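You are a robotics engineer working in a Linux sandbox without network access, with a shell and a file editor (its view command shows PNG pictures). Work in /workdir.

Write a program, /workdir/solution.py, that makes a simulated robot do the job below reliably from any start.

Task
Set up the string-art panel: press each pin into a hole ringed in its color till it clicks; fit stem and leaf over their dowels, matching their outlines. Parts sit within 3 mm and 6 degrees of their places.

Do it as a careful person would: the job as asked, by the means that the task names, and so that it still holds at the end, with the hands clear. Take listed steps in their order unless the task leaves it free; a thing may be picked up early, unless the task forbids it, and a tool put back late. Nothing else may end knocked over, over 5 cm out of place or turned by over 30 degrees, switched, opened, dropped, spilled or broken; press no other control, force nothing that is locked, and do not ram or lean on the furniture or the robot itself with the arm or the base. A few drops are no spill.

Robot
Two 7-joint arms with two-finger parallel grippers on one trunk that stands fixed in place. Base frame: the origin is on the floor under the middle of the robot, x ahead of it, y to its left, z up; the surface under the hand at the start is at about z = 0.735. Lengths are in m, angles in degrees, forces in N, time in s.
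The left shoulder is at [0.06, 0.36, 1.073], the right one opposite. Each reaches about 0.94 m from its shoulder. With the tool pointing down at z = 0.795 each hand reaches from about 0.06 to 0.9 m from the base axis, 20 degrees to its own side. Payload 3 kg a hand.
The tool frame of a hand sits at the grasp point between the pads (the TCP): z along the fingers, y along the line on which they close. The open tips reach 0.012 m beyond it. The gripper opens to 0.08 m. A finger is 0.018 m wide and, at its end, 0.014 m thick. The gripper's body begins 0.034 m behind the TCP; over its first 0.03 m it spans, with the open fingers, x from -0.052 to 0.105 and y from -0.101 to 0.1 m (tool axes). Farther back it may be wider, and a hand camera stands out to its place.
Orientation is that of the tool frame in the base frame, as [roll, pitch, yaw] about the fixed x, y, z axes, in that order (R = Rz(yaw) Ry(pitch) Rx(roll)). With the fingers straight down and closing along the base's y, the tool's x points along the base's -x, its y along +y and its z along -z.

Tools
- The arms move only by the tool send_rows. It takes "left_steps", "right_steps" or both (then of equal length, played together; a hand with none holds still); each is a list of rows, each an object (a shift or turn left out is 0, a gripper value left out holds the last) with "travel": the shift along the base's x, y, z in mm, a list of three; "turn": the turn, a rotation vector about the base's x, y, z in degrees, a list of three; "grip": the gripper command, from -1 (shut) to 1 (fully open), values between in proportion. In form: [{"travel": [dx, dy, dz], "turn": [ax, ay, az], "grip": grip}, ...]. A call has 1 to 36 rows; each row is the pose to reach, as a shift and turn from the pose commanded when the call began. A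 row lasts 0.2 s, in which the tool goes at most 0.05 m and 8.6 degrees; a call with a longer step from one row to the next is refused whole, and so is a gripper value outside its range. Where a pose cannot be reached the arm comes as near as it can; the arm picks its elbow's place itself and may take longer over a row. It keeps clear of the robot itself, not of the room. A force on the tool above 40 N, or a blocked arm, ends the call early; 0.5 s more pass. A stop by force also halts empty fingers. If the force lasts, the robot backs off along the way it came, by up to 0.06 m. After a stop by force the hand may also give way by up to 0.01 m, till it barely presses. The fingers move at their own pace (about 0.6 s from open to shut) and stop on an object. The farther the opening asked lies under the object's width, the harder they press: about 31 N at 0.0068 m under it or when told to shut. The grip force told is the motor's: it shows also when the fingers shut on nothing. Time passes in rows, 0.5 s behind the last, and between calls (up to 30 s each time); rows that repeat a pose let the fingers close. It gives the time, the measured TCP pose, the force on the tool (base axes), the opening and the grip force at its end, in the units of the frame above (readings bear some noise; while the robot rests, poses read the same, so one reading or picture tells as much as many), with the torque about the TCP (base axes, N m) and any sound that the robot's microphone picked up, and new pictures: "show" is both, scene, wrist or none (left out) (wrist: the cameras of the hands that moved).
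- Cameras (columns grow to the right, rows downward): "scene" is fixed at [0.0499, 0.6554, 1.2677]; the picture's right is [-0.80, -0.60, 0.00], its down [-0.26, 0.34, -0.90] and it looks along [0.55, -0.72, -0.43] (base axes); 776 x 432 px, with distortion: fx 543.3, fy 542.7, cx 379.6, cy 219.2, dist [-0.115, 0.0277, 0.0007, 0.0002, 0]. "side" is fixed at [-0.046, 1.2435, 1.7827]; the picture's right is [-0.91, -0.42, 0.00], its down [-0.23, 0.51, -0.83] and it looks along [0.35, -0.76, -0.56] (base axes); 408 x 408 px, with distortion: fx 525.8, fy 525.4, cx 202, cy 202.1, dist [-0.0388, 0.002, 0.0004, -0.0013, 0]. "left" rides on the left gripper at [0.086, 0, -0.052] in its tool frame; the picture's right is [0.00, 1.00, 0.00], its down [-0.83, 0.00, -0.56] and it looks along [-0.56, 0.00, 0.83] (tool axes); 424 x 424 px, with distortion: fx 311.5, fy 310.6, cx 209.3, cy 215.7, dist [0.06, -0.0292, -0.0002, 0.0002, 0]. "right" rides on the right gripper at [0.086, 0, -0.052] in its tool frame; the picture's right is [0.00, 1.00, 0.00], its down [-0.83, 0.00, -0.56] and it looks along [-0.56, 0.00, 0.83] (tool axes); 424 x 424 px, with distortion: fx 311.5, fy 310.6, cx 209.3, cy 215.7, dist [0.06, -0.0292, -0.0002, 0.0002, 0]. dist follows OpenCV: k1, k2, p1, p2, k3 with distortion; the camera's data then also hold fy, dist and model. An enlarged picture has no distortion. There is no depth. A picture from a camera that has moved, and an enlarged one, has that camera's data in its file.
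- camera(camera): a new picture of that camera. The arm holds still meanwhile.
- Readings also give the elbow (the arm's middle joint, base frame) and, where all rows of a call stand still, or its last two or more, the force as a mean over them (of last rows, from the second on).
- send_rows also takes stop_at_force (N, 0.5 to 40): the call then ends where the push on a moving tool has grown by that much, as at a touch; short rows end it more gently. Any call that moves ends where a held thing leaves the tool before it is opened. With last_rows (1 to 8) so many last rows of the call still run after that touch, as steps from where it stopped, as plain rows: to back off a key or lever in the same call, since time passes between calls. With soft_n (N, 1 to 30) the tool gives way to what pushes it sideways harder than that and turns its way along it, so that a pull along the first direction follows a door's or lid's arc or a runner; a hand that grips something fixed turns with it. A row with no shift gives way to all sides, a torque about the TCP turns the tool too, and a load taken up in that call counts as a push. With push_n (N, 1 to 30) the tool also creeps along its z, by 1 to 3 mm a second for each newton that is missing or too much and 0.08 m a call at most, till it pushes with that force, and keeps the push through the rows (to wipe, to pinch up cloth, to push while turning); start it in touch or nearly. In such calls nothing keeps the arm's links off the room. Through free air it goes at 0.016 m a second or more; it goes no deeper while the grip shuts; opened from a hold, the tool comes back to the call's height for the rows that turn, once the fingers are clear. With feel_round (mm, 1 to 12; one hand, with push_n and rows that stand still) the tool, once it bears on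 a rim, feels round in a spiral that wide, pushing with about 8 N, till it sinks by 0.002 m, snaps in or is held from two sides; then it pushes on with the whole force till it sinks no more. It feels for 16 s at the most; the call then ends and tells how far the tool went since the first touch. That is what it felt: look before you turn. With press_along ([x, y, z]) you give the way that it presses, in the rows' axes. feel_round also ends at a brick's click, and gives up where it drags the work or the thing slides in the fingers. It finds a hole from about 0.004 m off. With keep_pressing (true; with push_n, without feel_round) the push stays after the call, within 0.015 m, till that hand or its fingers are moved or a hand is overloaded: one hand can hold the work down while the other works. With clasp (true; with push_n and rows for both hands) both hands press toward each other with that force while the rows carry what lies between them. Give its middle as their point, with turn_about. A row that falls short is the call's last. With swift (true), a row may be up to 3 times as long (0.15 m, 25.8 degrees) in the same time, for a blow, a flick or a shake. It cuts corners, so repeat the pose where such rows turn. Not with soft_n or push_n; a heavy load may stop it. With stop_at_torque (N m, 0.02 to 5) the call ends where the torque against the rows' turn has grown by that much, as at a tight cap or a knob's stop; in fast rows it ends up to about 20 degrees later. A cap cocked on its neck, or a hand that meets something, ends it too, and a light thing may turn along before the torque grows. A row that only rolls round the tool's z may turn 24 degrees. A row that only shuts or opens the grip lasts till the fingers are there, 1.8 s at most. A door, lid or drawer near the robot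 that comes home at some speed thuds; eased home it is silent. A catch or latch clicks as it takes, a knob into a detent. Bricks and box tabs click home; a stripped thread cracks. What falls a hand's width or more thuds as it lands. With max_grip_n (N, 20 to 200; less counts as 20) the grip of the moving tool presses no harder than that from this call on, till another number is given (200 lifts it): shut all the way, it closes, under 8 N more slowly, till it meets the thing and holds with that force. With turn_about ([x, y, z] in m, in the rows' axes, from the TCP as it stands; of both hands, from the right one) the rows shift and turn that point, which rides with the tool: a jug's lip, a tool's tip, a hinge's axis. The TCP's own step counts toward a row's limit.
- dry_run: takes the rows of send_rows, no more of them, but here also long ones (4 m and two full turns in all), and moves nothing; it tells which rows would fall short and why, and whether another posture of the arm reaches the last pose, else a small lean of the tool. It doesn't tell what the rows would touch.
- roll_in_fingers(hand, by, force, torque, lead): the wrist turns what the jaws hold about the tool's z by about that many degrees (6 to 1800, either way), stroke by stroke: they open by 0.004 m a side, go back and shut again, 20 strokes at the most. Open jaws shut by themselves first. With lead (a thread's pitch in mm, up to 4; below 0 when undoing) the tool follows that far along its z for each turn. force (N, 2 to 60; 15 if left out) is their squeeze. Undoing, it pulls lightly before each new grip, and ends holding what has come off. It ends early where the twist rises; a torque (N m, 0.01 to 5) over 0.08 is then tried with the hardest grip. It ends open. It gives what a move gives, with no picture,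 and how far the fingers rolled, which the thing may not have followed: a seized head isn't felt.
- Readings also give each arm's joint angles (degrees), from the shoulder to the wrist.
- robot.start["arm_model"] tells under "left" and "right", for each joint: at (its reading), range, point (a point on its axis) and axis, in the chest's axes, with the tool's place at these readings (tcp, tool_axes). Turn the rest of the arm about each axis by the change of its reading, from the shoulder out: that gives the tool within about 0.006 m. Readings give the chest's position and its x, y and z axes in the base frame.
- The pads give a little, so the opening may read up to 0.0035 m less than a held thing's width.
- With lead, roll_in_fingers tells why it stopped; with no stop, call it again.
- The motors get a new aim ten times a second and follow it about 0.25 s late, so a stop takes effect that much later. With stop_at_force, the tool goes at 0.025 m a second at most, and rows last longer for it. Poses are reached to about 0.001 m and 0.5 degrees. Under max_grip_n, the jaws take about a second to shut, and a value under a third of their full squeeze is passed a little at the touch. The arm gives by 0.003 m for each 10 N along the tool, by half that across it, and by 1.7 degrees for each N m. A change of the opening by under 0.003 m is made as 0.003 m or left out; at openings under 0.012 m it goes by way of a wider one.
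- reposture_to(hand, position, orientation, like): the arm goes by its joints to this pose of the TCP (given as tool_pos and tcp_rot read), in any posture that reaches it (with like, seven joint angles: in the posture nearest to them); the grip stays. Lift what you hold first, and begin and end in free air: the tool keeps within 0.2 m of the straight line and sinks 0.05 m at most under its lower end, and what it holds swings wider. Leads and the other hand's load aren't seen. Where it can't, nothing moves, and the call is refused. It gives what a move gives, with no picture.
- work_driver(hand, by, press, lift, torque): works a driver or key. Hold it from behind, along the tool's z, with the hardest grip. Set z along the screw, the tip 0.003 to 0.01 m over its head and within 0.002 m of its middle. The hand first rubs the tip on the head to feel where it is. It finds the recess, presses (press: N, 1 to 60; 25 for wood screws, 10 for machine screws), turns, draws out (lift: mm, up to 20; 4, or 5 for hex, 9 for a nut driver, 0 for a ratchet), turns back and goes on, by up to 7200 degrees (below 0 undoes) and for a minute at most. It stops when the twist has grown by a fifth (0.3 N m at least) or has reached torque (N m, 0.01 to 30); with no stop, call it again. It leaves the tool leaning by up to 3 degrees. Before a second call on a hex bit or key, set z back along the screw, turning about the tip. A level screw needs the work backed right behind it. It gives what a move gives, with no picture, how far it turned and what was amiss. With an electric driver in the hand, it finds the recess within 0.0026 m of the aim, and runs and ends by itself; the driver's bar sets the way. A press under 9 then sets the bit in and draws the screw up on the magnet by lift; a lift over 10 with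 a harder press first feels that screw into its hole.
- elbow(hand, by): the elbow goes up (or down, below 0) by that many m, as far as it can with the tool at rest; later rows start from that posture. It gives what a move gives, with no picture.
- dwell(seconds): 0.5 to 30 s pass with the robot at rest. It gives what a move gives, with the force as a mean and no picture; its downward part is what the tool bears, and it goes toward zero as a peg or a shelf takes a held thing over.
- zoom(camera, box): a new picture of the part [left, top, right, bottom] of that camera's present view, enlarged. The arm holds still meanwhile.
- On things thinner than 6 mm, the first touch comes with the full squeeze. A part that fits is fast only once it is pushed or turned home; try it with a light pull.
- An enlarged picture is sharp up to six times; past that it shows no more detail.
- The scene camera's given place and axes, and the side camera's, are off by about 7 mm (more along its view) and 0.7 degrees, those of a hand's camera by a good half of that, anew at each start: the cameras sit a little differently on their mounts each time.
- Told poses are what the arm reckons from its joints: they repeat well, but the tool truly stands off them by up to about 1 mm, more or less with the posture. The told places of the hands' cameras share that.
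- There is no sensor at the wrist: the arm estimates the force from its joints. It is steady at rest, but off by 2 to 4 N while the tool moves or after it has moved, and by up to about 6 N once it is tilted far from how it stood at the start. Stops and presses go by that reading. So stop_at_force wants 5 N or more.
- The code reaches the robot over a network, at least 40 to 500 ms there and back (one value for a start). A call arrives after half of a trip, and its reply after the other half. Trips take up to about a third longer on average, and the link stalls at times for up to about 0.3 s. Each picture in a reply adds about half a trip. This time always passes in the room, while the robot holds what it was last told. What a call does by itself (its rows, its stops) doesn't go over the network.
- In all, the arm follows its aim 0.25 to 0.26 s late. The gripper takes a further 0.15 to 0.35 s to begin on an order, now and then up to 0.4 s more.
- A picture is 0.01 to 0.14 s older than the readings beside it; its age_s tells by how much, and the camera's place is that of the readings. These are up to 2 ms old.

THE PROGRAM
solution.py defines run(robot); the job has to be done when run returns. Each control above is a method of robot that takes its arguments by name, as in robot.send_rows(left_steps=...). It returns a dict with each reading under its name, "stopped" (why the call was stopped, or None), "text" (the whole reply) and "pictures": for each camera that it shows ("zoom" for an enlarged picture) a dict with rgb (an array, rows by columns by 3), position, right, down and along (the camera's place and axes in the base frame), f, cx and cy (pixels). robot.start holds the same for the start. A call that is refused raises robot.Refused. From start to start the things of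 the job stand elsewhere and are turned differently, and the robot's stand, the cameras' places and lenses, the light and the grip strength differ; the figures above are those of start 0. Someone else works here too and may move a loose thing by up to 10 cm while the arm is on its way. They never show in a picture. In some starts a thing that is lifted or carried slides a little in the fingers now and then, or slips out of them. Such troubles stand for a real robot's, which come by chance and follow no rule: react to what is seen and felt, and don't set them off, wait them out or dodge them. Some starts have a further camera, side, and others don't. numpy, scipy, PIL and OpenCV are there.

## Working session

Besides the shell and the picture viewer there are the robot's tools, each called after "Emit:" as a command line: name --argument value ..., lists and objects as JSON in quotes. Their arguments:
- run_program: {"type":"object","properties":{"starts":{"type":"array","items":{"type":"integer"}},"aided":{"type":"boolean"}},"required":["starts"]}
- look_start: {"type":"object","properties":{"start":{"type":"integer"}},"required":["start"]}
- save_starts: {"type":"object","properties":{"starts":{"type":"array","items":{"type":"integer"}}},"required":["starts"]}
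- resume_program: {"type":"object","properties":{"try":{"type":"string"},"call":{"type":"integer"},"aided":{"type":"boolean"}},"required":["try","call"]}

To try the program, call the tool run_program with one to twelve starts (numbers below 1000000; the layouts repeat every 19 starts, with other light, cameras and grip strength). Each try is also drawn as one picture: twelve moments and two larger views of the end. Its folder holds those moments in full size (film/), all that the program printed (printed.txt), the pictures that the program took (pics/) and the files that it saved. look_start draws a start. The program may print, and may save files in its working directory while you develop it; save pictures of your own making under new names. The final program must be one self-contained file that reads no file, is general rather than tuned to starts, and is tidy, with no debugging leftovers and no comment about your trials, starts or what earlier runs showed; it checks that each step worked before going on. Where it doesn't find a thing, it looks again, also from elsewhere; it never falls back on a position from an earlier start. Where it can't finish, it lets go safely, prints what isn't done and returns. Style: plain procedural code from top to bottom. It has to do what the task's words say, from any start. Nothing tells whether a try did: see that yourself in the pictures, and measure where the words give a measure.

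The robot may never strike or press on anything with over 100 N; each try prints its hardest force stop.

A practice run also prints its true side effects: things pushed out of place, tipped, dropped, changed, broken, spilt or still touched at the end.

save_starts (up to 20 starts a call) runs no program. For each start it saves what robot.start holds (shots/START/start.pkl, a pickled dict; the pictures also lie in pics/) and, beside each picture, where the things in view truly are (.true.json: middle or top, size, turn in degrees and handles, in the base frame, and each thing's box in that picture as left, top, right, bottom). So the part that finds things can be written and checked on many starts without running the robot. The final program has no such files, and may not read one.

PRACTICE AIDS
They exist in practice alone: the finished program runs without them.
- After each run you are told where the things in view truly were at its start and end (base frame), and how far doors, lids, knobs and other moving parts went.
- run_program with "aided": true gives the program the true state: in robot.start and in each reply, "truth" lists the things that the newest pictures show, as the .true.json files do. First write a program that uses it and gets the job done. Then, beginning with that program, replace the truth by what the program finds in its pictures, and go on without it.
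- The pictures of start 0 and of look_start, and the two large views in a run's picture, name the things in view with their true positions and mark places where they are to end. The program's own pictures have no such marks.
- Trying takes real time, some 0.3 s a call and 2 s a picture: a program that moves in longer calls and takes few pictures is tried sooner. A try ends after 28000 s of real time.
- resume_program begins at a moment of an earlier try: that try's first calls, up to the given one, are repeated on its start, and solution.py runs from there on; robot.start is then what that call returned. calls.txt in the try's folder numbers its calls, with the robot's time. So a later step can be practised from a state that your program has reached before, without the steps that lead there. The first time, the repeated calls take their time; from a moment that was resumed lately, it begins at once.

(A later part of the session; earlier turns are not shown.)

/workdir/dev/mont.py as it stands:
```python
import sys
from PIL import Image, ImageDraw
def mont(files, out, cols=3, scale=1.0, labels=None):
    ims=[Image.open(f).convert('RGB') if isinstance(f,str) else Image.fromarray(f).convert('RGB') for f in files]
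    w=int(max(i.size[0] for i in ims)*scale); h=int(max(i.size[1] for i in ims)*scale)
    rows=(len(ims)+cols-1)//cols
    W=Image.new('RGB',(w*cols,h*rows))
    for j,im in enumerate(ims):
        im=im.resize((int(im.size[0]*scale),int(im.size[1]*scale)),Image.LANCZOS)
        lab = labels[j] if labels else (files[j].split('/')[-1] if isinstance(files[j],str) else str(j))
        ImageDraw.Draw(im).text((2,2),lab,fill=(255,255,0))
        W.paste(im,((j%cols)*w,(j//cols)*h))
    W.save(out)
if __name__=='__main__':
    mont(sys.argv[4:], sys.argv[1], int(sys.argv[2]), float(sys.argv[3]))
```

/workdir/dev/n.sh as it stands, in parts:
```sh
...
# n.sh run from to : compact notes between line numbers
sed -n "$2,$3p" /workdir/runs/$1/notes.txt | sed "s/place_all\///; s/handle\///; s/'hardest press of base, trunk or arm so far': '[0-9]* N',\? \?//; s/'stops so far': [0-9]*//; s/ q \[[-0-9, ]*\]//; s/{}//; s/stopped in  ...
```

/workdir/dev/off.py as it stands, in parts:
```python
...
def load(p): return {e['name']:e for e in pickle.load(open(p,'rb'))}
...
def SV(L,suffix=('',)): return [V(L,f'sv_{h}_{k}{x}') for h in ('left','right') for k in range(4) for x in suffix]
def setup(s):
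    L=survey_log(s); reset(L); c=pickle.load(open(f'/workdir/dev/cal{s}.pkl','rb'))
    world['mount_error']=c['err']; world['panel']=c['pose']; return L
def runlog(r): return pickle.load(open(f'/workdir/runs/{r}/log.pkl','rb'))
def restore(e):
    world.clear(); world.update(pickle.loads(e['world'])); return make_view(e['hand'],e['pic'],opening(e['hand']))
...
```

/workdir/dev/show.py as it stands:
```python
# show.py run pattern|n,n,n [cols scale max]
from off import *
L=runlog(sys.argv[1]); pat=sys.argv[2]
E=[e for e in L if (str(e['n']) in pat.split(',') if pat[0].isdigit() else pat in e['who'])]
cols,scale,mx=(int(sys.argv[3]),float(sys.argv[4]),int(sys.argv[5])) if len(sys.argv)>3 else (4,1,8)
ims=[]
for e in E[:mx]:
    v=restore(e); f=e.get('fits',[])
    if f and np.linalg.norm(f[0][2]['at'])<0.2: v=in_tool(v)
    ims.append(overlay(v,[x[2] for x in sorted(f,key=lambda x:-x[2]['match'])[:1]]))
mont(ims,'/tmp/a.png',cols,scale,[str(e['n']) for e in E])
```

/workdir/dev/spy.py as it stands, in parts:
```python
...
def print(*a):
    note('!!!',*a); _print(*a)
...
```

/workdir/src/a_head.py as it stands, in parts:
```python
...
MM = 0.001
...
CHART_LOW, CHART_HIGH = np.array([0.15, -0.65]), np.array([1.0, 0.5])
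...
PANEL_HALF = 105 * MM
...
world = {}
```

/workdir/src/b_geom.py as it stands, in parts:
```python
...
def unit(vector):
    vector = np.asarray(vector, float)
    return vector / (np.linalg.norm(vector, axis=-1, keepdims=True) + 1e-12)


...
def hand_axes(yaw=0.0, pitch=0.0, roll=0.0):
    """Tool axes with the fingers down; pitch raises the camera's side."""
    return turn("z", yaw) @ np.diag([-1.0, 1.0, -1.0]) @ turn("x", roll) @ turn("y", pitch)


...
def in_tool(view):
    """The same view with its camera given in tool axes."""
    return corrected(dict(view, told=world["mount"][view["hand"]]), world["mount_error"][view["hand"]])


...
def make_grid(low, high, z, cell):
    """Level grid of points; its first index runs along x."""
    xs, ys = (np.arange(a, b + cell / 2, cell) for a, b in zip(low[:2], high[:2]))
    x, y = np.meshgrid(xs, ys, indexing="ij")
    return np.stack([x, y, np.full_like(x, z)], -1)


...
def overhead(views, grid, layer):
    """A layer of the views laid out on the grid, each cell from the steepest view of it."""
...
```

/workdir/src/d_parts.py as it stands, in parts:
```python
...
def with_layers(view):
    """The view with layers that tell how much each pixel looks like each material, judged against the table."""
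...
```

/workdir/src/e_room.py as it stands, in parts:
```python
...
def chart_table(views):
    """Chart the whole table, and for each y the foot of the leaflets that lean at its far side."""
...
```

View /tmp/a.png

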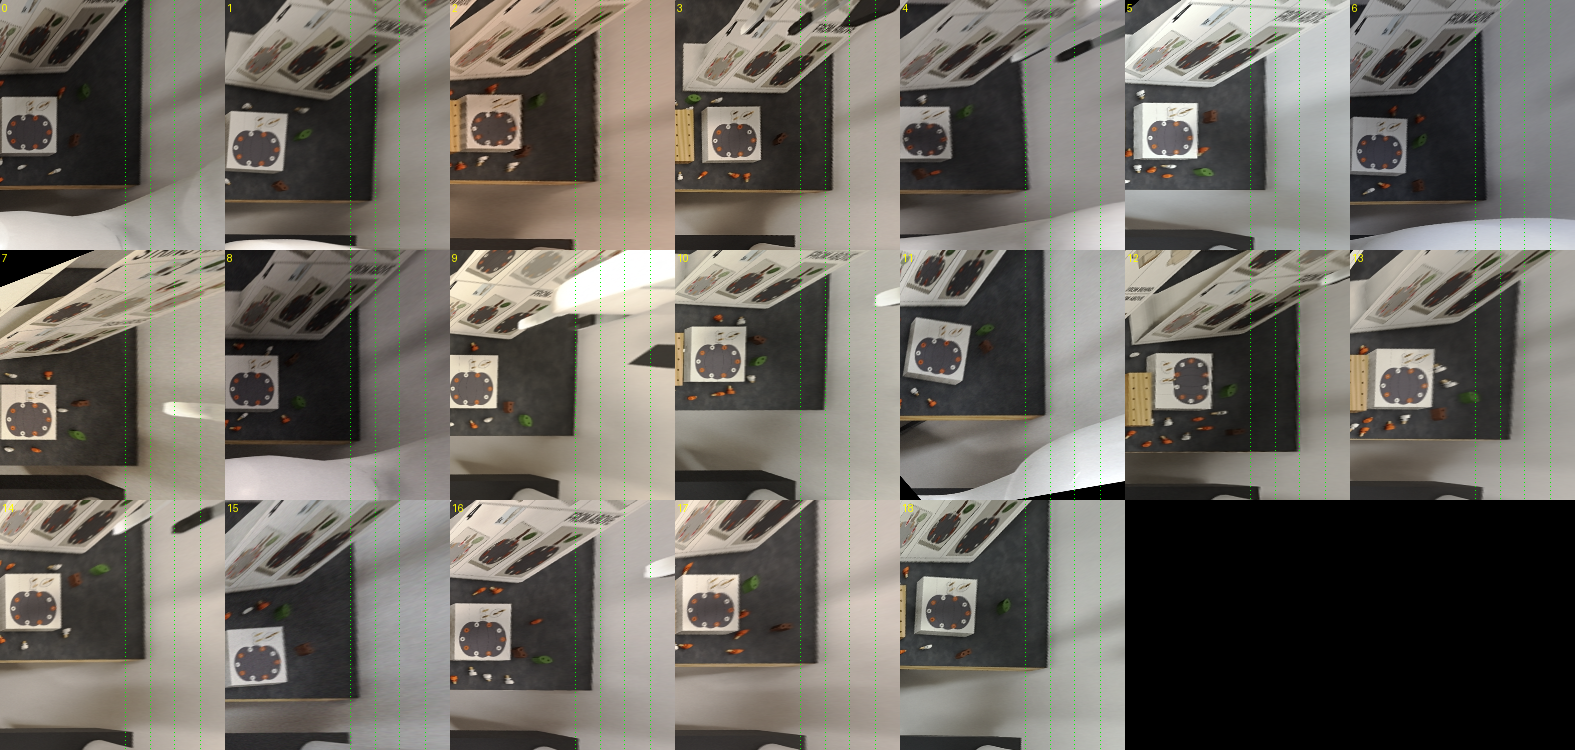

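```bash
cd /workdir/dev && cat > kin.py <<'EOF'
from off import *
AM=pickle.load(open('/workdir/shots/0/start.pkl','rb'))['arm_model']
CH=np.array([0,0,1.073])
def rot(a,t):
    K=np.array([[0,-a[2],a[1]],[a[2],0,-a[0]],[-a[1],a[0],0]]); return np.eye(3)+np.sin(t)*K+(1-np.cos(t))*K@K
def fk(h,q):
    m=AM[h]; R=np.eye(3); t=np.zeros(3); ax=[]; pt=[]
    for i in range(7):
        a=unit(m['axis'][i]); p=np.array(m['point'][i]); ax.append(R@a); pt.append(R@p+t)
        r=rot(a,np.radians(q[i]-m['at'][i])); t=t+R@(p-r@p); R=R@r
    P=R@np.array(m['tcp'])+t; A=R@np.array(m['tool_axes']).T
    J=np.array([np.r_[np.cross(a,P-p),a] for a,p in zip(ax,pt)]).T
    return P+CH,A,J,np.array(pt)+CH
def ik(h,q,P,A,lam=1e-3):
    q=np.array(q,float); lo,hi=np.array(AM[h]['range']).T
    for _ in range(40):
        p,a,J,_2=fk(h,q); e=np.r_[P-p,Rotation.from_matrix(A@a.T).as_rotvec()]
        if np.abs(e).max()<2e-5: break
        dq=J.T@np.linalg.solve(J@J.T+lam*np.eye(6),e); q=np.clip(q+np.degrees(dq),lo,hi)
    return q,np.abs(e).max()
def path(h,q,a0,P,a1):
    p0=fk(h,q)[0]; a0,a1,P=map(np.array,(a0,a1,P)); n=int(max(np.linalg.norm(P-p0)/0.03,np.abs(a1-a0).sum()/8))+1; Q=[]
    for s in np.arange(1,n+1)/n:
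        q,e=ik(h,q,p0+(P-p0)*s,hand_axes(*(a0+(a1-a0)*s))); Q.append(q)
    return np.array(Q)
if __name__=='__main__':
    import re,ast
    prev=None
    for l in open('/workdir/runs/010_start13/notes.txt'):
        if ' R ' not in l: continue
        b=[ast.literal_eval(x) for x in re.findall(r'\[[-0-9., ]*\]',l)[:4]]
        if prev and np.abs(np.array(b[3])-prev[3]).max()>15:
            q=path('right',prev[3],prev[1],b[0],b[1])[-1]
            print(l.split()[0],l.split()[2][-25:],b[3],(q-b[3]).round().astype(int).tolist(),'elbow',fk('right',b[3])[3][2:4].round(2).tolist(), 'BLOCK' if 'blocked' in l else '')
        prev=b
        if int(l.split()[0])>210: break
EOF
python3 kin.py
```

```text
5 get_ready/survey [2, -1, 1, 124, 2, 91, 3] [0, 0, 0, 0, 0, 0, 0] elbow [[0.05, -0.36, 1.39], [0.14, -0.36, 1.39]] 
7 get_ready/survey [2, 20, 0, 95, 0, 80, 3] [0, 0, 1, 0, 0, 0, 0] elbow [[0.17, -0.36, 1.37], [0.25, -0.35, 1.34]] 
11 get_ready/survey [13, 5, 9, 117, 11, 90, 19] [0, 0, 0, 0, 0, 0, 0] elbow [[0.09, -0.35, 1.39], [0.16, -0.32, 1.38]] 
13 get_ready/survey/travel [-3, -24, -10, 148, -5, 56, -10] [0, 0, 0, 0, 0, 0, 0] elbow [[-0.07, -0.35, 1.36], [0.01, -0.37, 1.39]] 
33 et_ready/calibrate/travel [14, 21, 8, 110, 5, 68, 19] [0, 0, -1, 0, 0, 0, 0] elbow [[0.17, -0.33, 1.37], [0.24, -0.3, 1.34]] 
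35 et_ready/calibrate/travel [26, 14, 2, 129, -1, 38, 79] [0, -1, 0, 0, 0, 0, 0] elbow [[0.13, -0.33, 1.38], [0.2, -0.29, 1.36]] 
37 et_ready/calibrate/travel [17, 18, 7, 131, -4, 32, 27] [-1, 0, 1, 0, 0, 0, 0] elbow [[0.15, -0.33, 1.37], [0.22, -0.3, 1.35]] 
39 et_ready/calibrate/travel [9, 16, 15, 124, -15, 49, -36] [0, 0, 0, 0, 0, 0, 0] elbow [[0.15, -0.35, 1.38], [0.22, -0.31, 1.35]] 
41 ndle/inspect/hover/travel [5, 24, 6, 110, -15, 68, -21] [0, 0, -1, 0, 0, 0, -1] elbow [[0.19, -0.35, 1.36], [0.26, -0.33, 1.33]] 
44 ce_all/handle/pick/travel [-6, 18, 7, 138, -5, 24, -32] [0, 0, 0, 0, 0, 0, 0] elbow [[0.16, -0.37, 1.37], [0.24, -0.37, 1.35]] 
51 all/handle/regrasp/travel [5, 15, 27, 124, -4, 40, -55] [0, 0, 0, 0, 0, 0, 0] elbow [[0.14, -0.35, 1.38], [0.21, -0.31, 1.36]] 
58 place_all/handle/regrasp [-40, 40, 57, 129, 81, 50, -152] [-1, 1, 2, 0, -1, -2, 0] elbow [[0.22, -0.49, 1.32], [0.29, -0.46, 1.29]] 
62 er_the_panel/hover/travel [17, 29, 16, 94, -19, 81, -21] [0, 0, 0, 0, 0, 0, 0] elbow [[0.21, -0.32, 1.35], [0.27, -0.27, 1.31]] 
64 /handle/insert_pin/travel [2, 23, 14, 130, -11, 28, -25] [0, 0, 0, 0, 0, 0, 0] elbow [[0.18, -0.36, 1.36], [0.26, -0.33, 1.33]] 
79 er_the_panel/hover/travel [17, 29, 16, 93, -18, 81, -21] [0, 0, 0, 0, 0, 0, 0] elbow [[0.21, -0.32, 1.35], [0.27, -0.27, 1.31]] 
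81 /handle/insert_pin/travel [10, 29, 14, 119, -14, 34, -16] [-1, 0, 1, 0, 0, 0, 0] elbow [[0.21, -0.33, 1.35], [0.28, -0.3, 1.31]] 
88 er_the_panel/hover/travel [17, 29, 16, 93, -19, 81, -21] [-1, 0, 1, 0, 0, 0, 0] elbow [[0.21, -0.32, 1.35], [0.27, -0.27, 1.31]] 
90 /handle/insert_pin/travel [1, 15, 16, 146, -7, 15, -27] [0, 0, 0, 0, 0, 0, 0] elbow [[0.14, -0.36, 1.38], [0.22, -0.33, 1.36]] 
105 ndle/inspect/hover/travel [7, 35, 7, 93, -15, 75, -20] [0, 0, 0, 0, 0, 0, 0] elbow [[0.24, -0.34, 1.33], [0.31, -0.32, 1.28]] 
108 ce_all/handle/pick/travel [0, 24, 6, 126, -6, 29, -9] [0, 0, 0, 0, 0, 0, 0] elbow [[0.19, -0.36, 1.36], [0.26, -0.35, 1.33]] 
115 all/handle/regrasp/travel [4, 15, 29, 124, -5, 40, -54] [-1, 0, 0, 0, 0, 0, 0] elbow [[0.14, -0.35, 1.38], [0.21, -0.31, 1.36]] 
121 place_all/handle/regrasp [-48, 53, 66, 129, 72, 42, -152] [3, -5, -4, 0, 5, 5, -1] elbow [[0.23, -0.55, 1.26], [0.3, -0.51, 1.24]] 
125 er_the_panel/hover/travel [15, 29, 18, 93, -20, 82, -20] [0, 0, 1, 0, 0, 0, 0] elbow [[0.21, -0.32, 1.35], [0.27, -0.28, 1.31]] 
127 /handle/insert_pin/travel [0, 23, 16, 130, -13, 28, -24] [0, 0, 0, 0, 0, 0, 0] elbow [[0.18, -0.36, 1.36], [0.26, -0.34, 1.33]] 
142 ndle/inspect/hover/travel [11, 14, 19, 127, -9, 64, -3] [0, -1, 0, 0, 0, 0, 0] elbow [[0.14, -0.35, 1.38], [0.2, -0.3, 1.36]] 
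145 ce_all/handle/pick/travel [10, 9, 15, 153, -8, 18, 15] [0, 0, 0, 0, 0, 0, 0] elbow [[0.11, -0.35, 1.39], [0.18, -0.32, 1.37]] 
152 all/handle/regrasp/travel [-45, 52, 52, 143, -63, -26, -19] [7, -5, -6, -3, -5, -5, 9] elbow [[0.24, -0.54, 1.27], [0.3, -0.51, 1.23]] BLOCK
153 l/recover/put_down/travel [-14, 35, 52, 128, -47, 83, 1] [0, 1, 0, 0, 0, 1, 0] elbow [[0.24, -0.4, 1.33], [0.29, -0.35, 1.3]] 
158 ndle/inspect/hover/travel [-8, 40, 56, 107, -29, 77, 22] [0, 0, 0, 0, 0, 0, 0] elbow [[0.26, -0.39, 1.32], [0.31, -0.33, 1.29]] 
161 ce_all/handle/pick/travel [-28, 42, 65, 135, -62, 44, -35] [1, 0, 0, 0, 0, -1, 0] elbow [[0.25, -0.46, 1.31], [0.3, -0.41, 1.28]] 
168 all/handle/regrasp/travel [-48, 58, 71, 137, -43, 27, -56] [-1, 4, 1, -1, -7, 3, 4] elbow [[0.24, -0.56, 1.24], [0.31, -0.52, 1.22]] BLOCK
169 l/recover/put_down/travel [-11, 26, 52, 140, -66, 73, -15] [0, 0, 0, 0, 1, 0, 0] elbow [[0.2, -0.39, 1.36], [0.25, -0.33, 1.33]] 
174 ndle/inspect/hover/travel [-2, 50, 42, 86, -23, 90, 21] [0, 1, 0, 0, 0, 0, 0] elbow [[0.3, -0.37, 1.28], [0.34, -0.31, 1.23]] 
175 ndle/inspect/hover/travel [8, 58, 32, 65, -3, 64, 88] [0, 0, 0, -1, 0, 0, 0] elbow [[0.33, -0.32, 1.24], [0.36, -0.27, 1.18]] 
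178 ce_all/handle/pick/travel [23, 59, 22, 69, -36, 51, 66] [0, -1, -1, 0, 1, 0, 0] elbow [[0.31, -0.25, 1.24], [0.33, -0.21, 1.17]] 
184 /relocate/put_down/travel [-13, 8, 36, 157, -17, 17, 50] [-1, 1, 1, 0, -1, 0, 1] elbow [[0.1, -0.37, 1.39], [0.18, -0.34, 1.38]] 
185 /relocate/put_down/travel [-4, 19, 23, 153, -38, 12, 66] [1, -1, -1, 1, 1, 0, -1] elbow [[0.16, -0.37, 1.37], [0.24, -0.34, 1.35]] 
188 _all/handle/relocate/rise [-16, 9, 38, 157, -19, 17, 52] [-1, 0, 1, 0, -1, 0, 0] elbow [[0.11, -0.37, 1.39], [0.18, -0.34, 1.37]] 
189 ndle/inspect/hover/travel [-13, 23, 51, 123, -19, 68, 11] [0, 0, 0, 0, 0, 0, 0] elbow [[0.18, -0.39, 1.36], [0.24, -0.34, 1.34]] 
192 ce_all/handle/pick/travel [-6, 11, 38, 154, -20, 19, 65] [-1, 0, 1, 0, -1, 0, 1] elbow [[0.12, -0.37, 1.38], [0.19, -0.32, 1.37]] 
193 ce_all/handle/pick/travel [3, 21, 25, 150, -38, 14, 78] [1, -1, -1, 0, 0, 0, 0] elbow [[0.17, -0.35, 1.37], [0.24, -0.32, 1.34]] 
197 lace_all/handle/pick/rise [-7, 11, 38, 154, -21, 19, 66] [-1, 0, 2, 0, -1, 0, 0] elbow [[0.12, -0.37, 1.38], [0.19, -0.32, 1.37]] 
199 all/handle/regrasp/travel [-27, 27, 61, 123, -28, 44, -39] [1, -1, -1, 1, 2, -1, -1] elbow [[0.19, -0.43, 1.35], [0.25, -0.38, 1.34]] 
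206 place_all/handle/regrasp [-52, 53, 74, 136, -14, 15, -68] [0, 2, 0, 0, -7, 0, 5] elbow [[0.22, -0.56, 1.26], [0.29, -0.52, 1.25]] BLOCK
209 /put_down/make_way/travel [-144, 30, 128, 149, -30, 54, 7] [-9, -4, 9, 1, 8, -2, -6] elbow [[-0.07, -0.45, 1.35], [0.01, -0.48, 1.37]] 
216 ndle/inspect/hover/travel [-97, -35, 139, 103, 23, 76, -8] [-11, 4, 13, 0, -7, -2, 5] elbow [[0.08, -0.18, 1.33], [0.14, -0.14, 1.3]] 
```

```bash
cd /workdir/dev && cat > t13.py <<'EOF'
from kin import *
def like(h,ql,P,A):
    q=np.array(ql,float)
    for _ in range(30):
        q,_e=ik(h,q+0.5*(np.array(ql)-q),P,A)
    return q
if __name__=='__main__':
  for x in (0.5,0.56,0.64):
    for y in (-0.05,-0.1):
      for ql in ([25,11,10,131,4,36,-59],[45,15,-15,128,12,38,-65],[60,20,-30,128,22,40,-70]):
        P=np.array([x,y,0.93]); q=like('right',ql,P,hand_axes(90,-5))
        Q=path('right',q,[90,-5,0],P,[90,-88,0]); E=np.array([fk('right',k)[3][2] for k in Q])
        print(x,y,q.round().astype(int),Q[-1].round().astype(int),E[:,1].min().round(2),E[:,1].max().round(2))
      Q=path('left',like('left',[-14,34,35,130,99,67,-163],P+[0,0.02,0],hand_axes(-90,-90)),[-90,-90,0],[0.48,0.42,0.95],[-90,-90,0]); print('   left',Q[0].round(),Q[-1].round())
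EOF
python3 t13.py; grep " L " ../runs/010_start13/notes.txt | sed "s/place_all\///; s/handle\///; s/'hardest press of base, trunk or arm so far': '[0-9]* N',\? \?//; s/'stops so far': [0-9]*//; s/ F \[[-0-9., ]*\] w [0-9.]* [0-9.]*//; s/{}//" | grep -v "set_opening" | cut -c1-150 | sed -n '10,22p;50,62p'
cat > t14.py <<'EOF'
from off import *
CHART_LOW[1]=-0.75
ims=[]
for s in range(19):
    L=setup(s); world['nearest']=world['panel'][0]-PANEL_HALF
    size = np.round((CHART_HIGH - CHART_LOW) / MM).astype(int) + 1; world['bare']=np.zeros(size,bool)
    vs=[with_layers(v) for v in SV(L)[4:]]; chart_table(vs)
    g=make_grid(CHART_LOW,CHART_HIGH,0.735,MM); rgb,seen=overhead(vs,g,'rgb'); rgb[...,1]+=40*world['bare']
    n=world['bare'].sum(0); print(s,[round(CHART_LOW[1]+(n>k).argmax()*MM,3) for k in (10,30,100,300)],world['panel'][1].round(3))
    ims.append(np.clip(rgb,0,255).astype(np.uint8)[::-3,450::-3].copy())
mont(ims,'/tmp/a.png',10,1,[str(i) for i in range(19)])
EOF
python3 t14.py
```

```text
0.5 -0.05 [ 25   9  10 131   4  37 -59] [  -3   22   18  135   99   77 -158] -0.37 -0.34
0.5 -0.05 [ 48   9 -13 131  10  38 -63] [  21   21   -7  135  104   84 -157] -0.34 -0.32
0.5 -0.05 [ 65  10 -31 131  15  38 -67] [  36   23  -21  136  107   89 -156] -0.32 -0.29
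   left [ -15.   29.   37.  132.  101.   67. -161.] [ -46.   25.   12.  126.   56.  103. -153.]
0.5 -0.1 [ 22   5   8 136   6  36 -65] [   0   20    8  137   95   83 -158] -0.36 -0.35
0.5 -0.1 [ 45   5 -15 136  10  37 -68] [  23   21  -15  137   99   90 -157] -0.35 -0.32
0.5 -0.1 [ 63   6 -33 136  13  37 -70] [  36   23  -29  138  102   94 -156] -0.34 -0.29
   left [ -10.   33.   39.  127.  105.   63. -162.] [ -47.   25.   12.  126.   56.  102. -153.]
0.56 -0.05 [ 23  16   8 120   3  41 -61] [ -16   31   30  124   92   70 -154] -0.4 -0.33
0.56 -0.05 [ 45  17 -14 120  12  42 -68] [  10   27    3  125  100   81 -153] -0.33 -0.31
0.56 -0.05 [ 60  19 -30 120  20  43 -73] [  24   28  -12  125  104   87 -152] -0.3 -0.28
   left [ -13.   35.   34.  122.   96.   66. -156.] [ -46.   25.   11.  126.   56.  103. -154.]
0.56 -0.1 [ 20  13   7 125   5  40 -67] [ -13   28   21  126   90   77 -153] -0.39 -0.34
0.56 -0.1 [ 42  13 -16 125  12  41 -72] [  10   26   -3  126   96   86 -153] -0.33 -0.32
0.56 -0.1 [ 58  15 -32 125  19  42 -77] [  23   28  -17  127  100   92 -152] -0.31 -0.3
   left [  -9.   38.   36.  118.   99.   62. -156.] [ -46.   25.   11.  126.   56.  103. -154.]
0.64 -0.05 [ 21  27   7 104   2  47 -64] [ -26   46   43  109   78   60 -145] -0.46 -0.32
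0.64 -0.05 [ 40  27 -14 103  14  48 -72] [  -1   37   14  109   93   76 -146] -0.36 -0.28
0.64 -0.05 [ 52  30 -28 103  24  50 -77] [  13   36   -2  109   99   83 -146] -0.32 -0.25
   left [ -10.   42.   31.  107.   90.   66. -148.] [ -45.   25.   10.  126.   57.  103. -154.]
0.64 -0.1 [ 18  23   6 109   3  46 -69] [ -25   42   35  111   79   68 -145] -0.45 -0.33
0.64 -0.1 [ 37  24 -15 109  15  47 -76] [  -1   36    8  110   91   81 -146] -0.36 -0.29
0.64 -0.1 [ 50  27 -30 108  23  49 -82] [  11   36   -6  111   96   88 -146] -0.32 -0.26
   left [  -5.   45.   32.  103.   93.   61. -148.] [ -45.   25.   10.  126.   57.  103. -154.]
30 43.5 get_ready/calibrate/travel L 12 [0.5642, -0.1191, 0.9066] [-70.1, 10.0, -0.1] q [32, 43, 17, 80, -17, 69, -17] 
32 48.6 get_ready/calibrate/make_way/travel L 20 [0.4794, 0.4202, 0.9503] [-89.8, -89.8, 0.1] q [-64, 28, 31, 127, 51, 96, -150] 
53 91.0 regrasp L 11 [0.5379, 0.0135, 0.922] [-89.9, -89.9, 0.1] q [-29, 42, 50, 125, 89, 57, -158] 
55 92.6 regrasp L 4 [0.538, -0.0217, 0.9218] [-89.9, -89.9, 0.1] q [-25, 44, 51, 123, 92, 54, -159] 
61 104.0 regrasp L 11 [0.4799, 0.4207, 0.9509] [-90.0, -89.9, 0.1] q [-64, 28, 30, 127, 51, 96, -150] 
116 173.2 regrasp L 11 [0.5378, 0.0143, 0.9219] [-90.0, -89.9, 0.1] q [-29, 42, 50, 126, 89, 57, -158] 
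118 174.8 regrasp L 4 [0.5372, -0.0206, 0.9237] [-89.9, -89.9, 0.1] q [-25, 43, 51, 123, 92, 54, -159] 
124 186.5 regrasp L 11 [0.4799, 0.4201, 0.9505] [-89.8, -89.9, 0.1] q [-64, 28, 30, 127, 52, 96, -150] 
200 315.2 regrasp L 11 [0.537, 0.0109, 0.9279] [-89.9, -89.9, 0.1] q [-29, 40, 50, 126, 90, 58, -158] 
201 316.2 regrasp L 2 [0.537, 0.013, 0.9265] [-89.9, -89.9, 0.1] q [-29, 40, 50, 126, 90, 58, -158] 
203 317.9 regrasp L 4 [0.5369, -0.0214, 0.9264] [-89.9, -90.0, -0.0] q [-25, 42, 50, 123, 92, 55, -159] 
208 328.1 recover L 16 [0.479, 0.4192, 0.9505] [-89.9, -89.9, 0.1] q [-64, 28, 30, 128, 52, 97, -150] 
210 337.0 recover/put_down/travel L 19 [0.4087, -0.077, 0.8255] [-89.8, 45.1, -0.3] q [36, 50, 30, 88, -40, 95, -10] 
517 796.8 survey L 8 [0.4593, 0.0202, 1.0302] [-0.0, 33.8, 0.1] q [-85, -47, 99, 99, 50, 111, 4] 
519 805.7 inspect/hover/make_way/travel L 15 [0.4701, 0.2278, 0.9876] [-46.6, -30.4, -0.0] q [-44, -40, 62, 156, 82, 48, -90] 
520 809.1 inspect/hover/make_way/travel L 14 [0.4794, 0.4199, 0.9496] [-90.1, -90.1, -0.0] q [-66, 29, 32, 127, 51, 96, -149] 
533 832.9 regrasp L 11 [0.5294, -0.0092, 0.9005] [-90.1, -90.1, -0.0] q [-27, 47, 51, 124, 90, 54, -162] 
535 834.5 regrasp L 4 [0.5289, -0.0436, 0.9009] [-90.1, -90.1, -0.0] q [-23, 49, 51, 121, 92, 51, -163] 
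541 845.6 regrasp L 12 [0.4791, 0.4199, 0.9496] [-90.0, -90.0, -0.0] q [-66, 29, 32, 127, 51, 96, -149] 
571 886.3 regrasp L 11 [0.528, -0.0092, 0.9007] [-90.2, -90.1, -0.0] q [-28, 47, 51, 124, 89, 54, -162] 
573 887.9 regrasp L 4 [0.5287, -0.0439, 0.9019] [-90.1, -90.1, -0.0] q [-24, 49, 52, 121, 92, 51, -162] 
579 899.7 regrasp L 12 [0.479, 0.4202, 0.9495] [-90.1, -90.0, -0.0] q [-66, 29, 33, 127, 51, 96, -149] 
0 [np.float64(-0.565), np.float64(-0.564), np.float64(-0.563), np.float64(-0.56)] -0.09
1 [np.float64(-0.565), np.float64(-0.565), np.float64(-0.565), np.float64(-0.561)] -0.081
2 [np.float64(-0.611), np.float64(-0.605), np.float64(-0.585), np.float64(-0.565)] -0.14
3 [np.float64(-0.617), np.float64(-0.611), np.float64(-0.591), np.float64(-0.583)] -0.224
4 [np.float64(-0.566), np.float64(-0.565), np.float64(-0.565), np.float64(-0.561)] -0.091
5 [np.float64(-0.562), np.float64(-0.562), np.float64(-0.561), np.float64(-0.56)] -0.13
6 [np.float64(-0.565), np.float64(-0.565), np.float64(-0.564), np.float64(-0.563)] -0.1
7 [np.float64(-0.566), np.float64(-0.565), np.float64(-0.564), np.float64(-0.562)] -0.091
8 [np.float64(-0.562), np.float64(-0.561), np.float64(-0.561), np.float64(-0.56)] -0.091
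9 [np.float64(-0.563), np.float64(-0.562), np.float64(-0.561), np.float64(-0.56)] -0.089
10 [np.float64(-0.604), np.float64(-0.599), np.float64(-0.579), np.float64(-0.578)] -0.139
11 [np.float64(-0.571), np.float64(-0.571), np.float64(-0.57), np.float64(-0.56)] -0.127
12 [np.float64(-0.631), np.float64(-0.625), np.float64(-0.601), np.float64(-0.586)] -0.178
13 [np.float64(-0.602), np.float64(-0.596), np.float64(-0.58), np.float64(-0.573)] -0.14
14 [np.float64(-0.563), np.float64(-0.563), np.float64(-0.562), np.float64(-0.546)] -0.091
15 [np.float64(-0.562), np.float64(-0.562), np.float64(-0.562), np.float64(-0.56)] -0.106
16 [np.float64(-0.565), np.float64(-0.564), np.float64(-0.563), np.float64(-0.563)] -0.091
17 [np.float64(-0.562), np.float64(-0.562), np.float64(-0.561), np.float64(-0.543)] -0.09
18 [np.float64(-0.613), np.float64(-0.608), np.float64(-0.586), np.float64(-0.581)] -0.174
```

View /tmp/a.png

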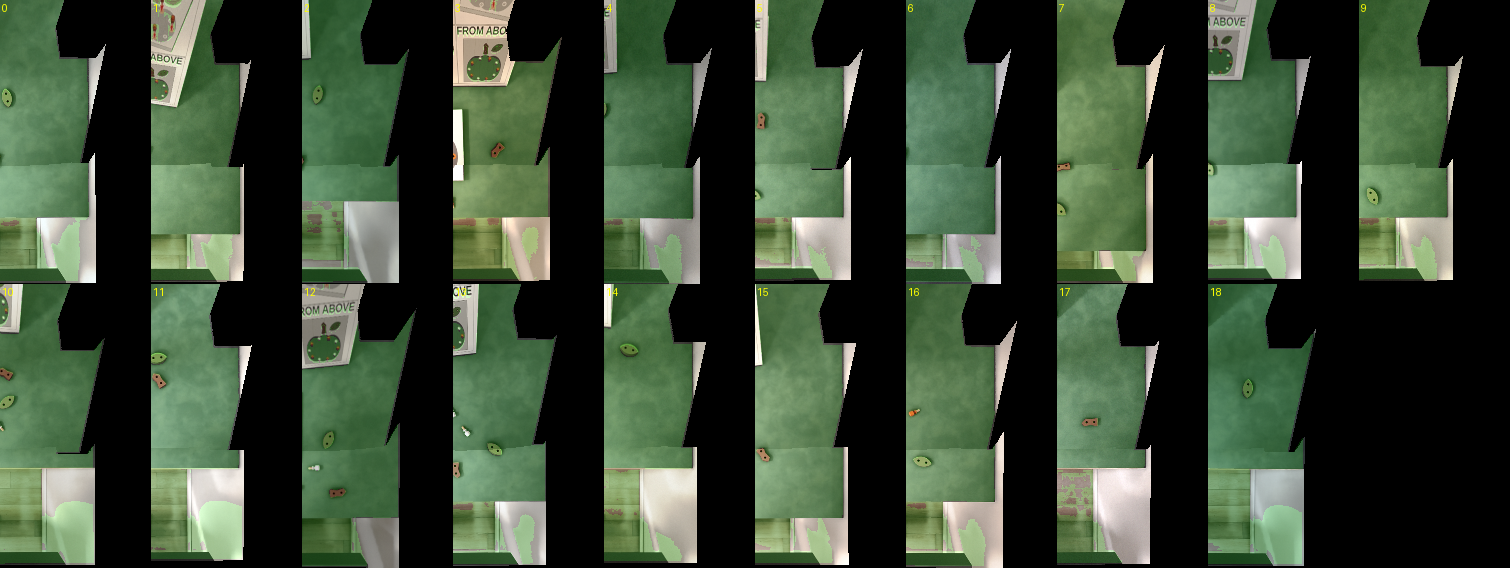

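```bash
cd /workdir/dev && python3 - <<'EOF'
from off import *
L=runlog('010_start13')
for e in L: print(e['n'],e['who'].replace('place_all/handle/',''),e['pic']['rgb'].shape[0],end=' | ')
EOF
python3 show.py 010_start13 in_hand 4 0.9 12
```

```text
6 get_ready/survey/look 424 | 8 get_ready/survey/look 424 | 10 get_ready/survey/look 424 | 12 get_ready/survey/look 424 | 16 get_ready/survey/look 424 | 18 get_ready/survey/look 424 | 20 get_ready/survey/look 424 | 22 get_ready/survey/look 424 | 25 get_ready/calibrate/look 424 | 27 get_ready/calibrate/look 424 | 29 get_ready/calibrate/look 424 | 31 get_ready/calibrate/look 424 | 34 get_ready/calibrate/look 424 | 36 get_ready/calibrate/look 424 | 38 get_ready/calibrate/look 424 | 40 get_ready/calibrate/look 424 | 42 inspect/look 424 | 46 pick/look 424 | 50 in_hand/look 424 | 54 regrasp/in_hand/look 424 | 63 insert_pin/over_the_panel/look 424 | 66 insert_pin/in_hand/look 424 | 67 insert_pin/look 424 | 80 insert_pin/over_the_panel/look 424 | 83 insert_pin/in_hand/look 424 | 84 insert_pin/look 424 | 89 insert_pin/over_the_panel/look 424 | 92 insert_pin/in_hand/look 424 | 93 insert_pin/look 424 | 103 insert_pin/look 424 | 106 inspect/look 424 | 110 pick/look 424 | 114 in_hand/look 424 | 117 regrasp/in_hand/look 424 | 126 insert_pin/over_the_panel/look 424 | 129 insert_pin/in_hand/look 424 | 130 insert_pin/look 424 | 140 insert_pin/look 424 | 143 inspect/look 424 | 147 pick/look 424 | 151 in_hand/look 424 | 159 inspect/look 424 | 163 pick/look 424 | 167 in_hand/look 424 | 176 inspect/look 424 | 180 pick/look 424 | 190 inspect/look 424 | 194 pick/look 424 | 198 in_hand/look 424 | 202 regrasp/in_hand/look 424 | 217 inspect/look 424 | 221 pick/look 424 | 225 in_hand/look 424 | 228 regrasp/in_hand/look 424 | 237 insert_pin/over_the_panel/look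 424 | 240 insert_pin/in_hand/look 424 | 241 insert_pin/look 424 | 251 insert_pin/look 424 | 254 inspect/look 424 | 258 pick/look 424 | 262 in_hand/look 424 | 266 regrasp/in_hand/look 424 | 275 insert_pin/over_the_panel/look 424 | 278 insert_pin/in_hand/look 424 | 279 insert_pin/look 424 | 289 insert_pin/look 424 | 292 inspect/look 424 | 296 pick/look 424 | 300 in_hand/look 424 | 303 regrasp/in_hand/look 424 | 312 insert_pin/over_the_panel/look 424 | 315 insert_pin/in_hand/look 424 | 316 insert_pin/look 424 | 326 insert_pin/look 424 | 329 inspect/look 424 | 333 pick/look 424 | 337 in_hand/look 424 | 340 regrasp/in_hand/look 424 | 349 insert_pin/over_the_panel/look 424 | 352 insert_pin/in_hand/look 424 | 353 insert_pin/look 424 | 363 insert_pin/look 424 | 366 inspect/look 424 | 370 pick/look 424 | 380 inspect/look 424 | 384 pick/look 424 | 388 in_hand/look 424 | 391 regrasp/in_hand/look 424 | 400 insert_pin/over_the_panel/look 424 | 403 insert_pin/in_hand/look 424 | 404 insert_pin/look 424 | 409 insert_pin/over_the_panel/look 424 | 412 insert_pin/in_hand/look 424 | 413 insert_pin/look 424 | 423 insert_pin/look 424 | 426 inspect/look 424 | 427 inspect/look 424 | 429 inspect/look 424 | 430 inspect/look 424 | 432 inspect/look 424 | 433 inspect/look 424 | 435 inspect/look 424 | 436 inspect/look 424 | 438 inspect/look 424 | 439 inspect/look 424 | 441 inspect/look 424 | 442 inspect/look 424 | 444 inspect/look 424 | 448 pick/look 424 | 458 inspect/look 424 | 462 pick/look 424 | 466 in_hand/look 424 | 469 regrasp/in_hand/look 424 | 478 insert_pin/over_the_panel/look 424 | 481 insert_pin/in_hand/look 424 | 482 insert_pin/look 424 | 492 insert_pin/look 424 | 495 inspect/look 424 | 496 inspect/look 424 | 502 place_all/survey/look 424 | 504 place_all/survey/look 424 | 506 place_all/survey/look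 424 | 508 place_all/survey/look 424 | 512 place_all/survey/look 424 | 514 place_all/survey/look 424 | 516 place_all/survey/look 424 | 518 place_all/survey/look 424 | 522 inspect/look 424 | 526 pick/look 424 | 530 in_hand/look 424 | 534 regrasp/in_hand/look 424 | 543 insert_pin/over_the_panel/look 424 | 546 insert_pin/in_hand/look 424 | 547 insert_pin/look 424 | 558 insert_pin/look 424 | 561 inspect/look 424 | 565 pick/look 424 | 569 in_hand/look 424 | 572 regrasp/in_hand/look 424 | 581 insert_pin/over_the_panel/look 424 | 584 insert_pin/in_hand/look 424 | 585 insert_pin/look 424 | 595 insert_pin/look 424 | 598 inspect/look 424 | 602 pick/look 424 | 607 fit_cutout/over_the_panel/look 424 | 610 fit_cutout/in_hand/look 424 | 611 fit_cutout/look 424 | 622 fit_cutout/look 424 | 626 inspect/look 424 | 630 pick/look 424 | 635 fit_cutout/over_the_panel/look 424 | 638 fit_cutout/in_hand/look 424 | 639 fit_cutout/look 424 | 645 fit_cutout/over_the_panel/look 424 | 648 fit_cutout/in_hand/look 424 | 649 fit_cutout/look 424 | 655 fit_cutout/over_the_panel/look 424 | 658 fit_cutout/in_hand/look 424 | 659 fit_cutout/look 424 | 671 fit_cutout/look 424 | 
```

View /tmp/a.png

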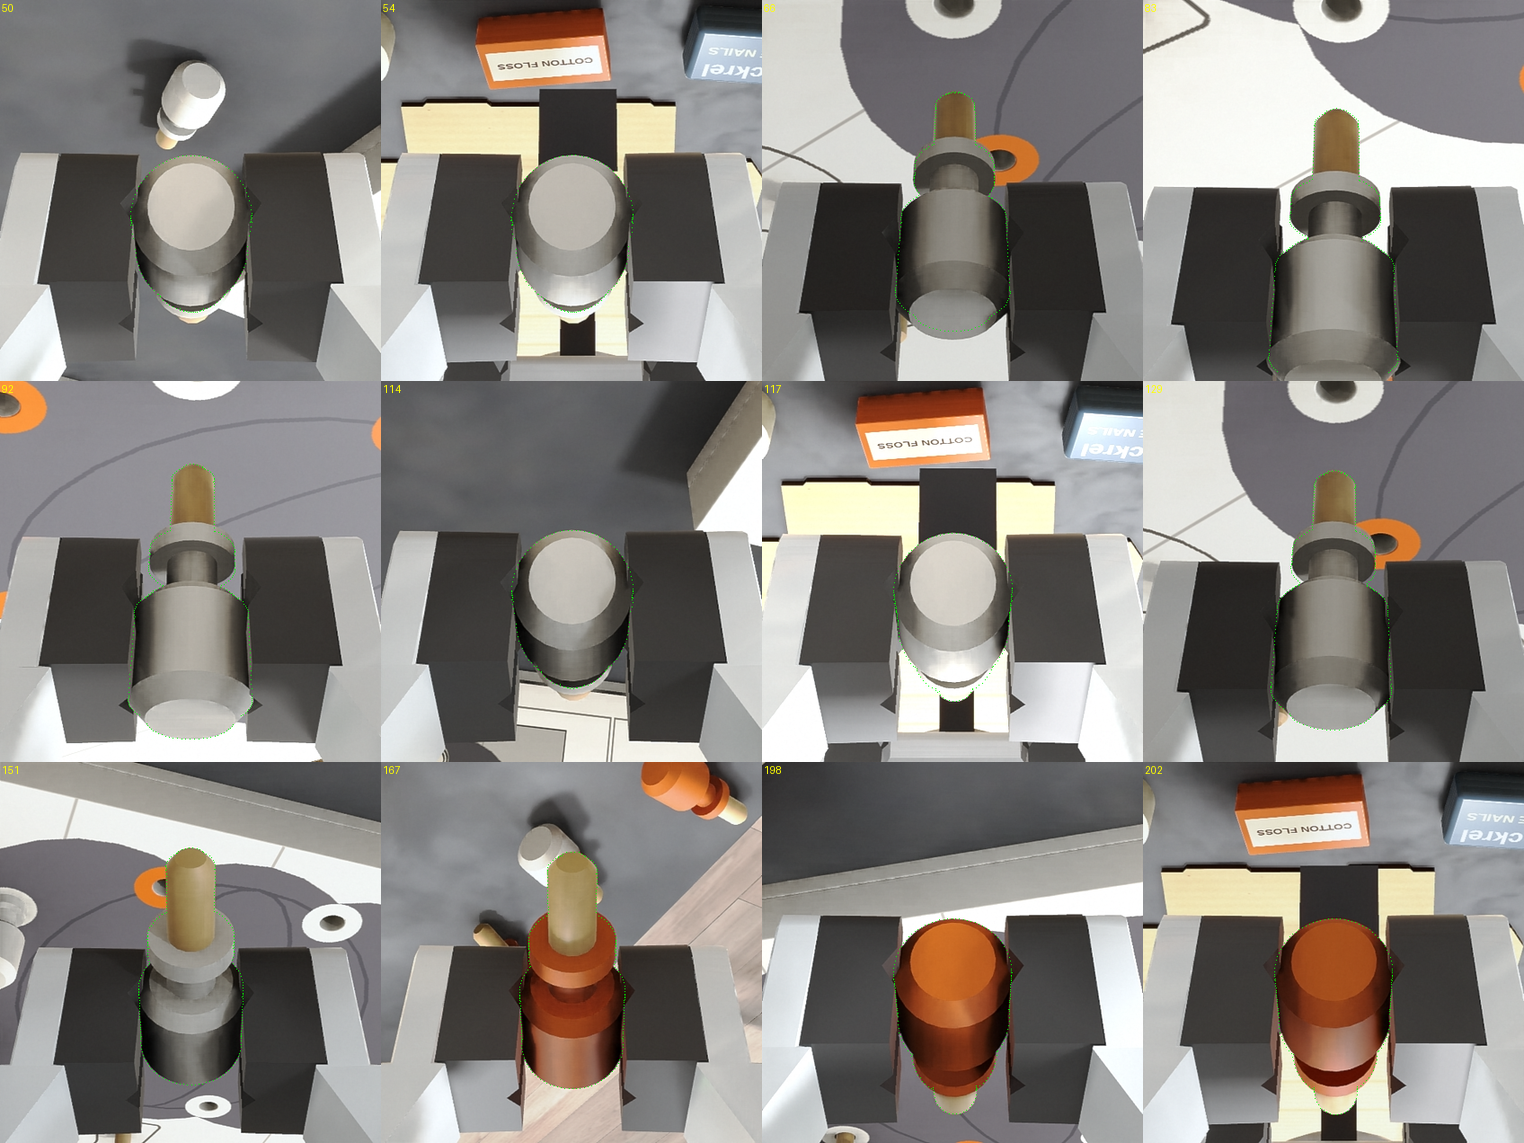

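```bash
cd /workdir/dev && cat > t15.py <<'EOF'
from off import *
L={e['n']:e for e in runlog('010_start13')}
ims=[]
for n in (167,129,262,300,315,337):
    v=in_tool(restore(L[n])); im=(255*(v['rgb']/255)**0.7).astype(np.uint8)[40:424,112:312]; ims.append(cv2.resize(im,None,fx=2.5,fy=2.5,interpolation=cv2.INTER_CUBIC))
mont(ims[:3],'/tmp/a.png',3,1,['']*6)
EOF
python3 t15.py; python3 - <<'EOF'
import json,glob
t=json.load(open(glob.glob('/workdir/shots/1/pics/*scene*.true.json')[0]))
t=t if isinstance(t,list) else t.get('things',t)
for x in t:
    if x['name'] in ('string pin','pin holder','stem cutout','leaf cutout'): print(x)
EOF
```

```text
{'name': 'stem cutout', 'centre': [0.346, -0.195, 0.741], 'size': [0.024, 0.045, 0.012], 'yaw': 136.0, 'tilt': 0, 'foot_top_z': [0.735, 0.747], 'box': [480, 234, 502, 248]}
{'name': 'leaf cutout', 'centre': [0.542, -0.272, 0.741], 'size': [0.055, 0.028, 0.012], 'yaw': -55.0, 'tilt': 0, 'foot_top_z': [0.735, 0.747], 'box': [409, 198, 423, 213]}
{'name': 'string pin', 'centre': [0.348, 0.107, 0.741], 'size': [0.014, 0.014, 0.033], 'yaw': -165.0, 'tilt': 81, 'foot_top_z': [0.73, 0.752], 'box': [420, 315, 436, 334]}
{'name': 'string pin', 'centre': [0.363, 0.011, 0.741], 'size': [0.014, 0.014, 0.033], 'yaw': -166.0, 'tilt': 81, 'foot_top_z': [0.73, 0.752], 'box': [435, 287, 452, 297]}
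{'name': 'string pin', 'centre': [0.636, 0.088, 0.741], 'size': [0.014, 0.014, 0.033], 'yaw': 143.0, 'tilt': 81, 'foot_top_z': [0.73, 0.752], 'box': [273, 261, 288, 276]}
{'name': 'string pin', 'centre': [0.335, 0.212, 0.741], 'size': [0.014, 0.014, 0.033], 'yaw': -83.0, 'tilt': 81, 'foot_top_z': [0.73, 0.752], 'box': [398, 363, 417, 380]}
{'name': 'string pin', 'centre': [0.673, 0.184, 0.741], 'size': [0.014, 0.014, 0.033], 'yaw': 32.0, 'tilt': 81, 'foot_top_z': [0.73, 0.752], 'box': [217, 282, 235, 297]}
{'name': 'string pin', 'centre': [0.637, -0.262, 0.741], 'size': [0.014, 0.014, 0.033], 'yaw': 7.0, 'tilt': 81, 'foot_top_z': [0.73, 0.752], 'box': [369, 192, 383, 201]}
{'name': 'string pin', 'centre': [0.458, 0.114, 0.759], 'size': [0.014, 0.014, 0.033], 'yaw': -111.0, 'tilt': 0, 'foot_top_z': [0.743, 0.776], 'box': [356, 285, 366, 301]}
{'name': 'string pin', 'centre': [0.375, 0.156, 0.741], 'size': [0.014, 0.014, 0.033], 'yaw': 179.0, 'tilt': 81, 'foot_top_z': [0.73, 0.752], 'box': [391, 327, 402, 347]}
{'name': 'string pin', 'centre': [0.313, 0.045, 0.741], 'size': [0.014, 0.014, 0.033], 'yaw': 146.0, 'tilt': 81, 'foot_top_z': [0.73, 0.752], 'box': [461, 300, 472, 318]}
{'name': 'string pin', 'centre': [0.647, -0.061, 0.741], 'size': [0.014, 0.014, 0.033], 'yaw': -43.0, 'tilt': 81, 'foot_top_z': [0.73, 0.752], 'box': [314, 230, 328, 239]}
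```

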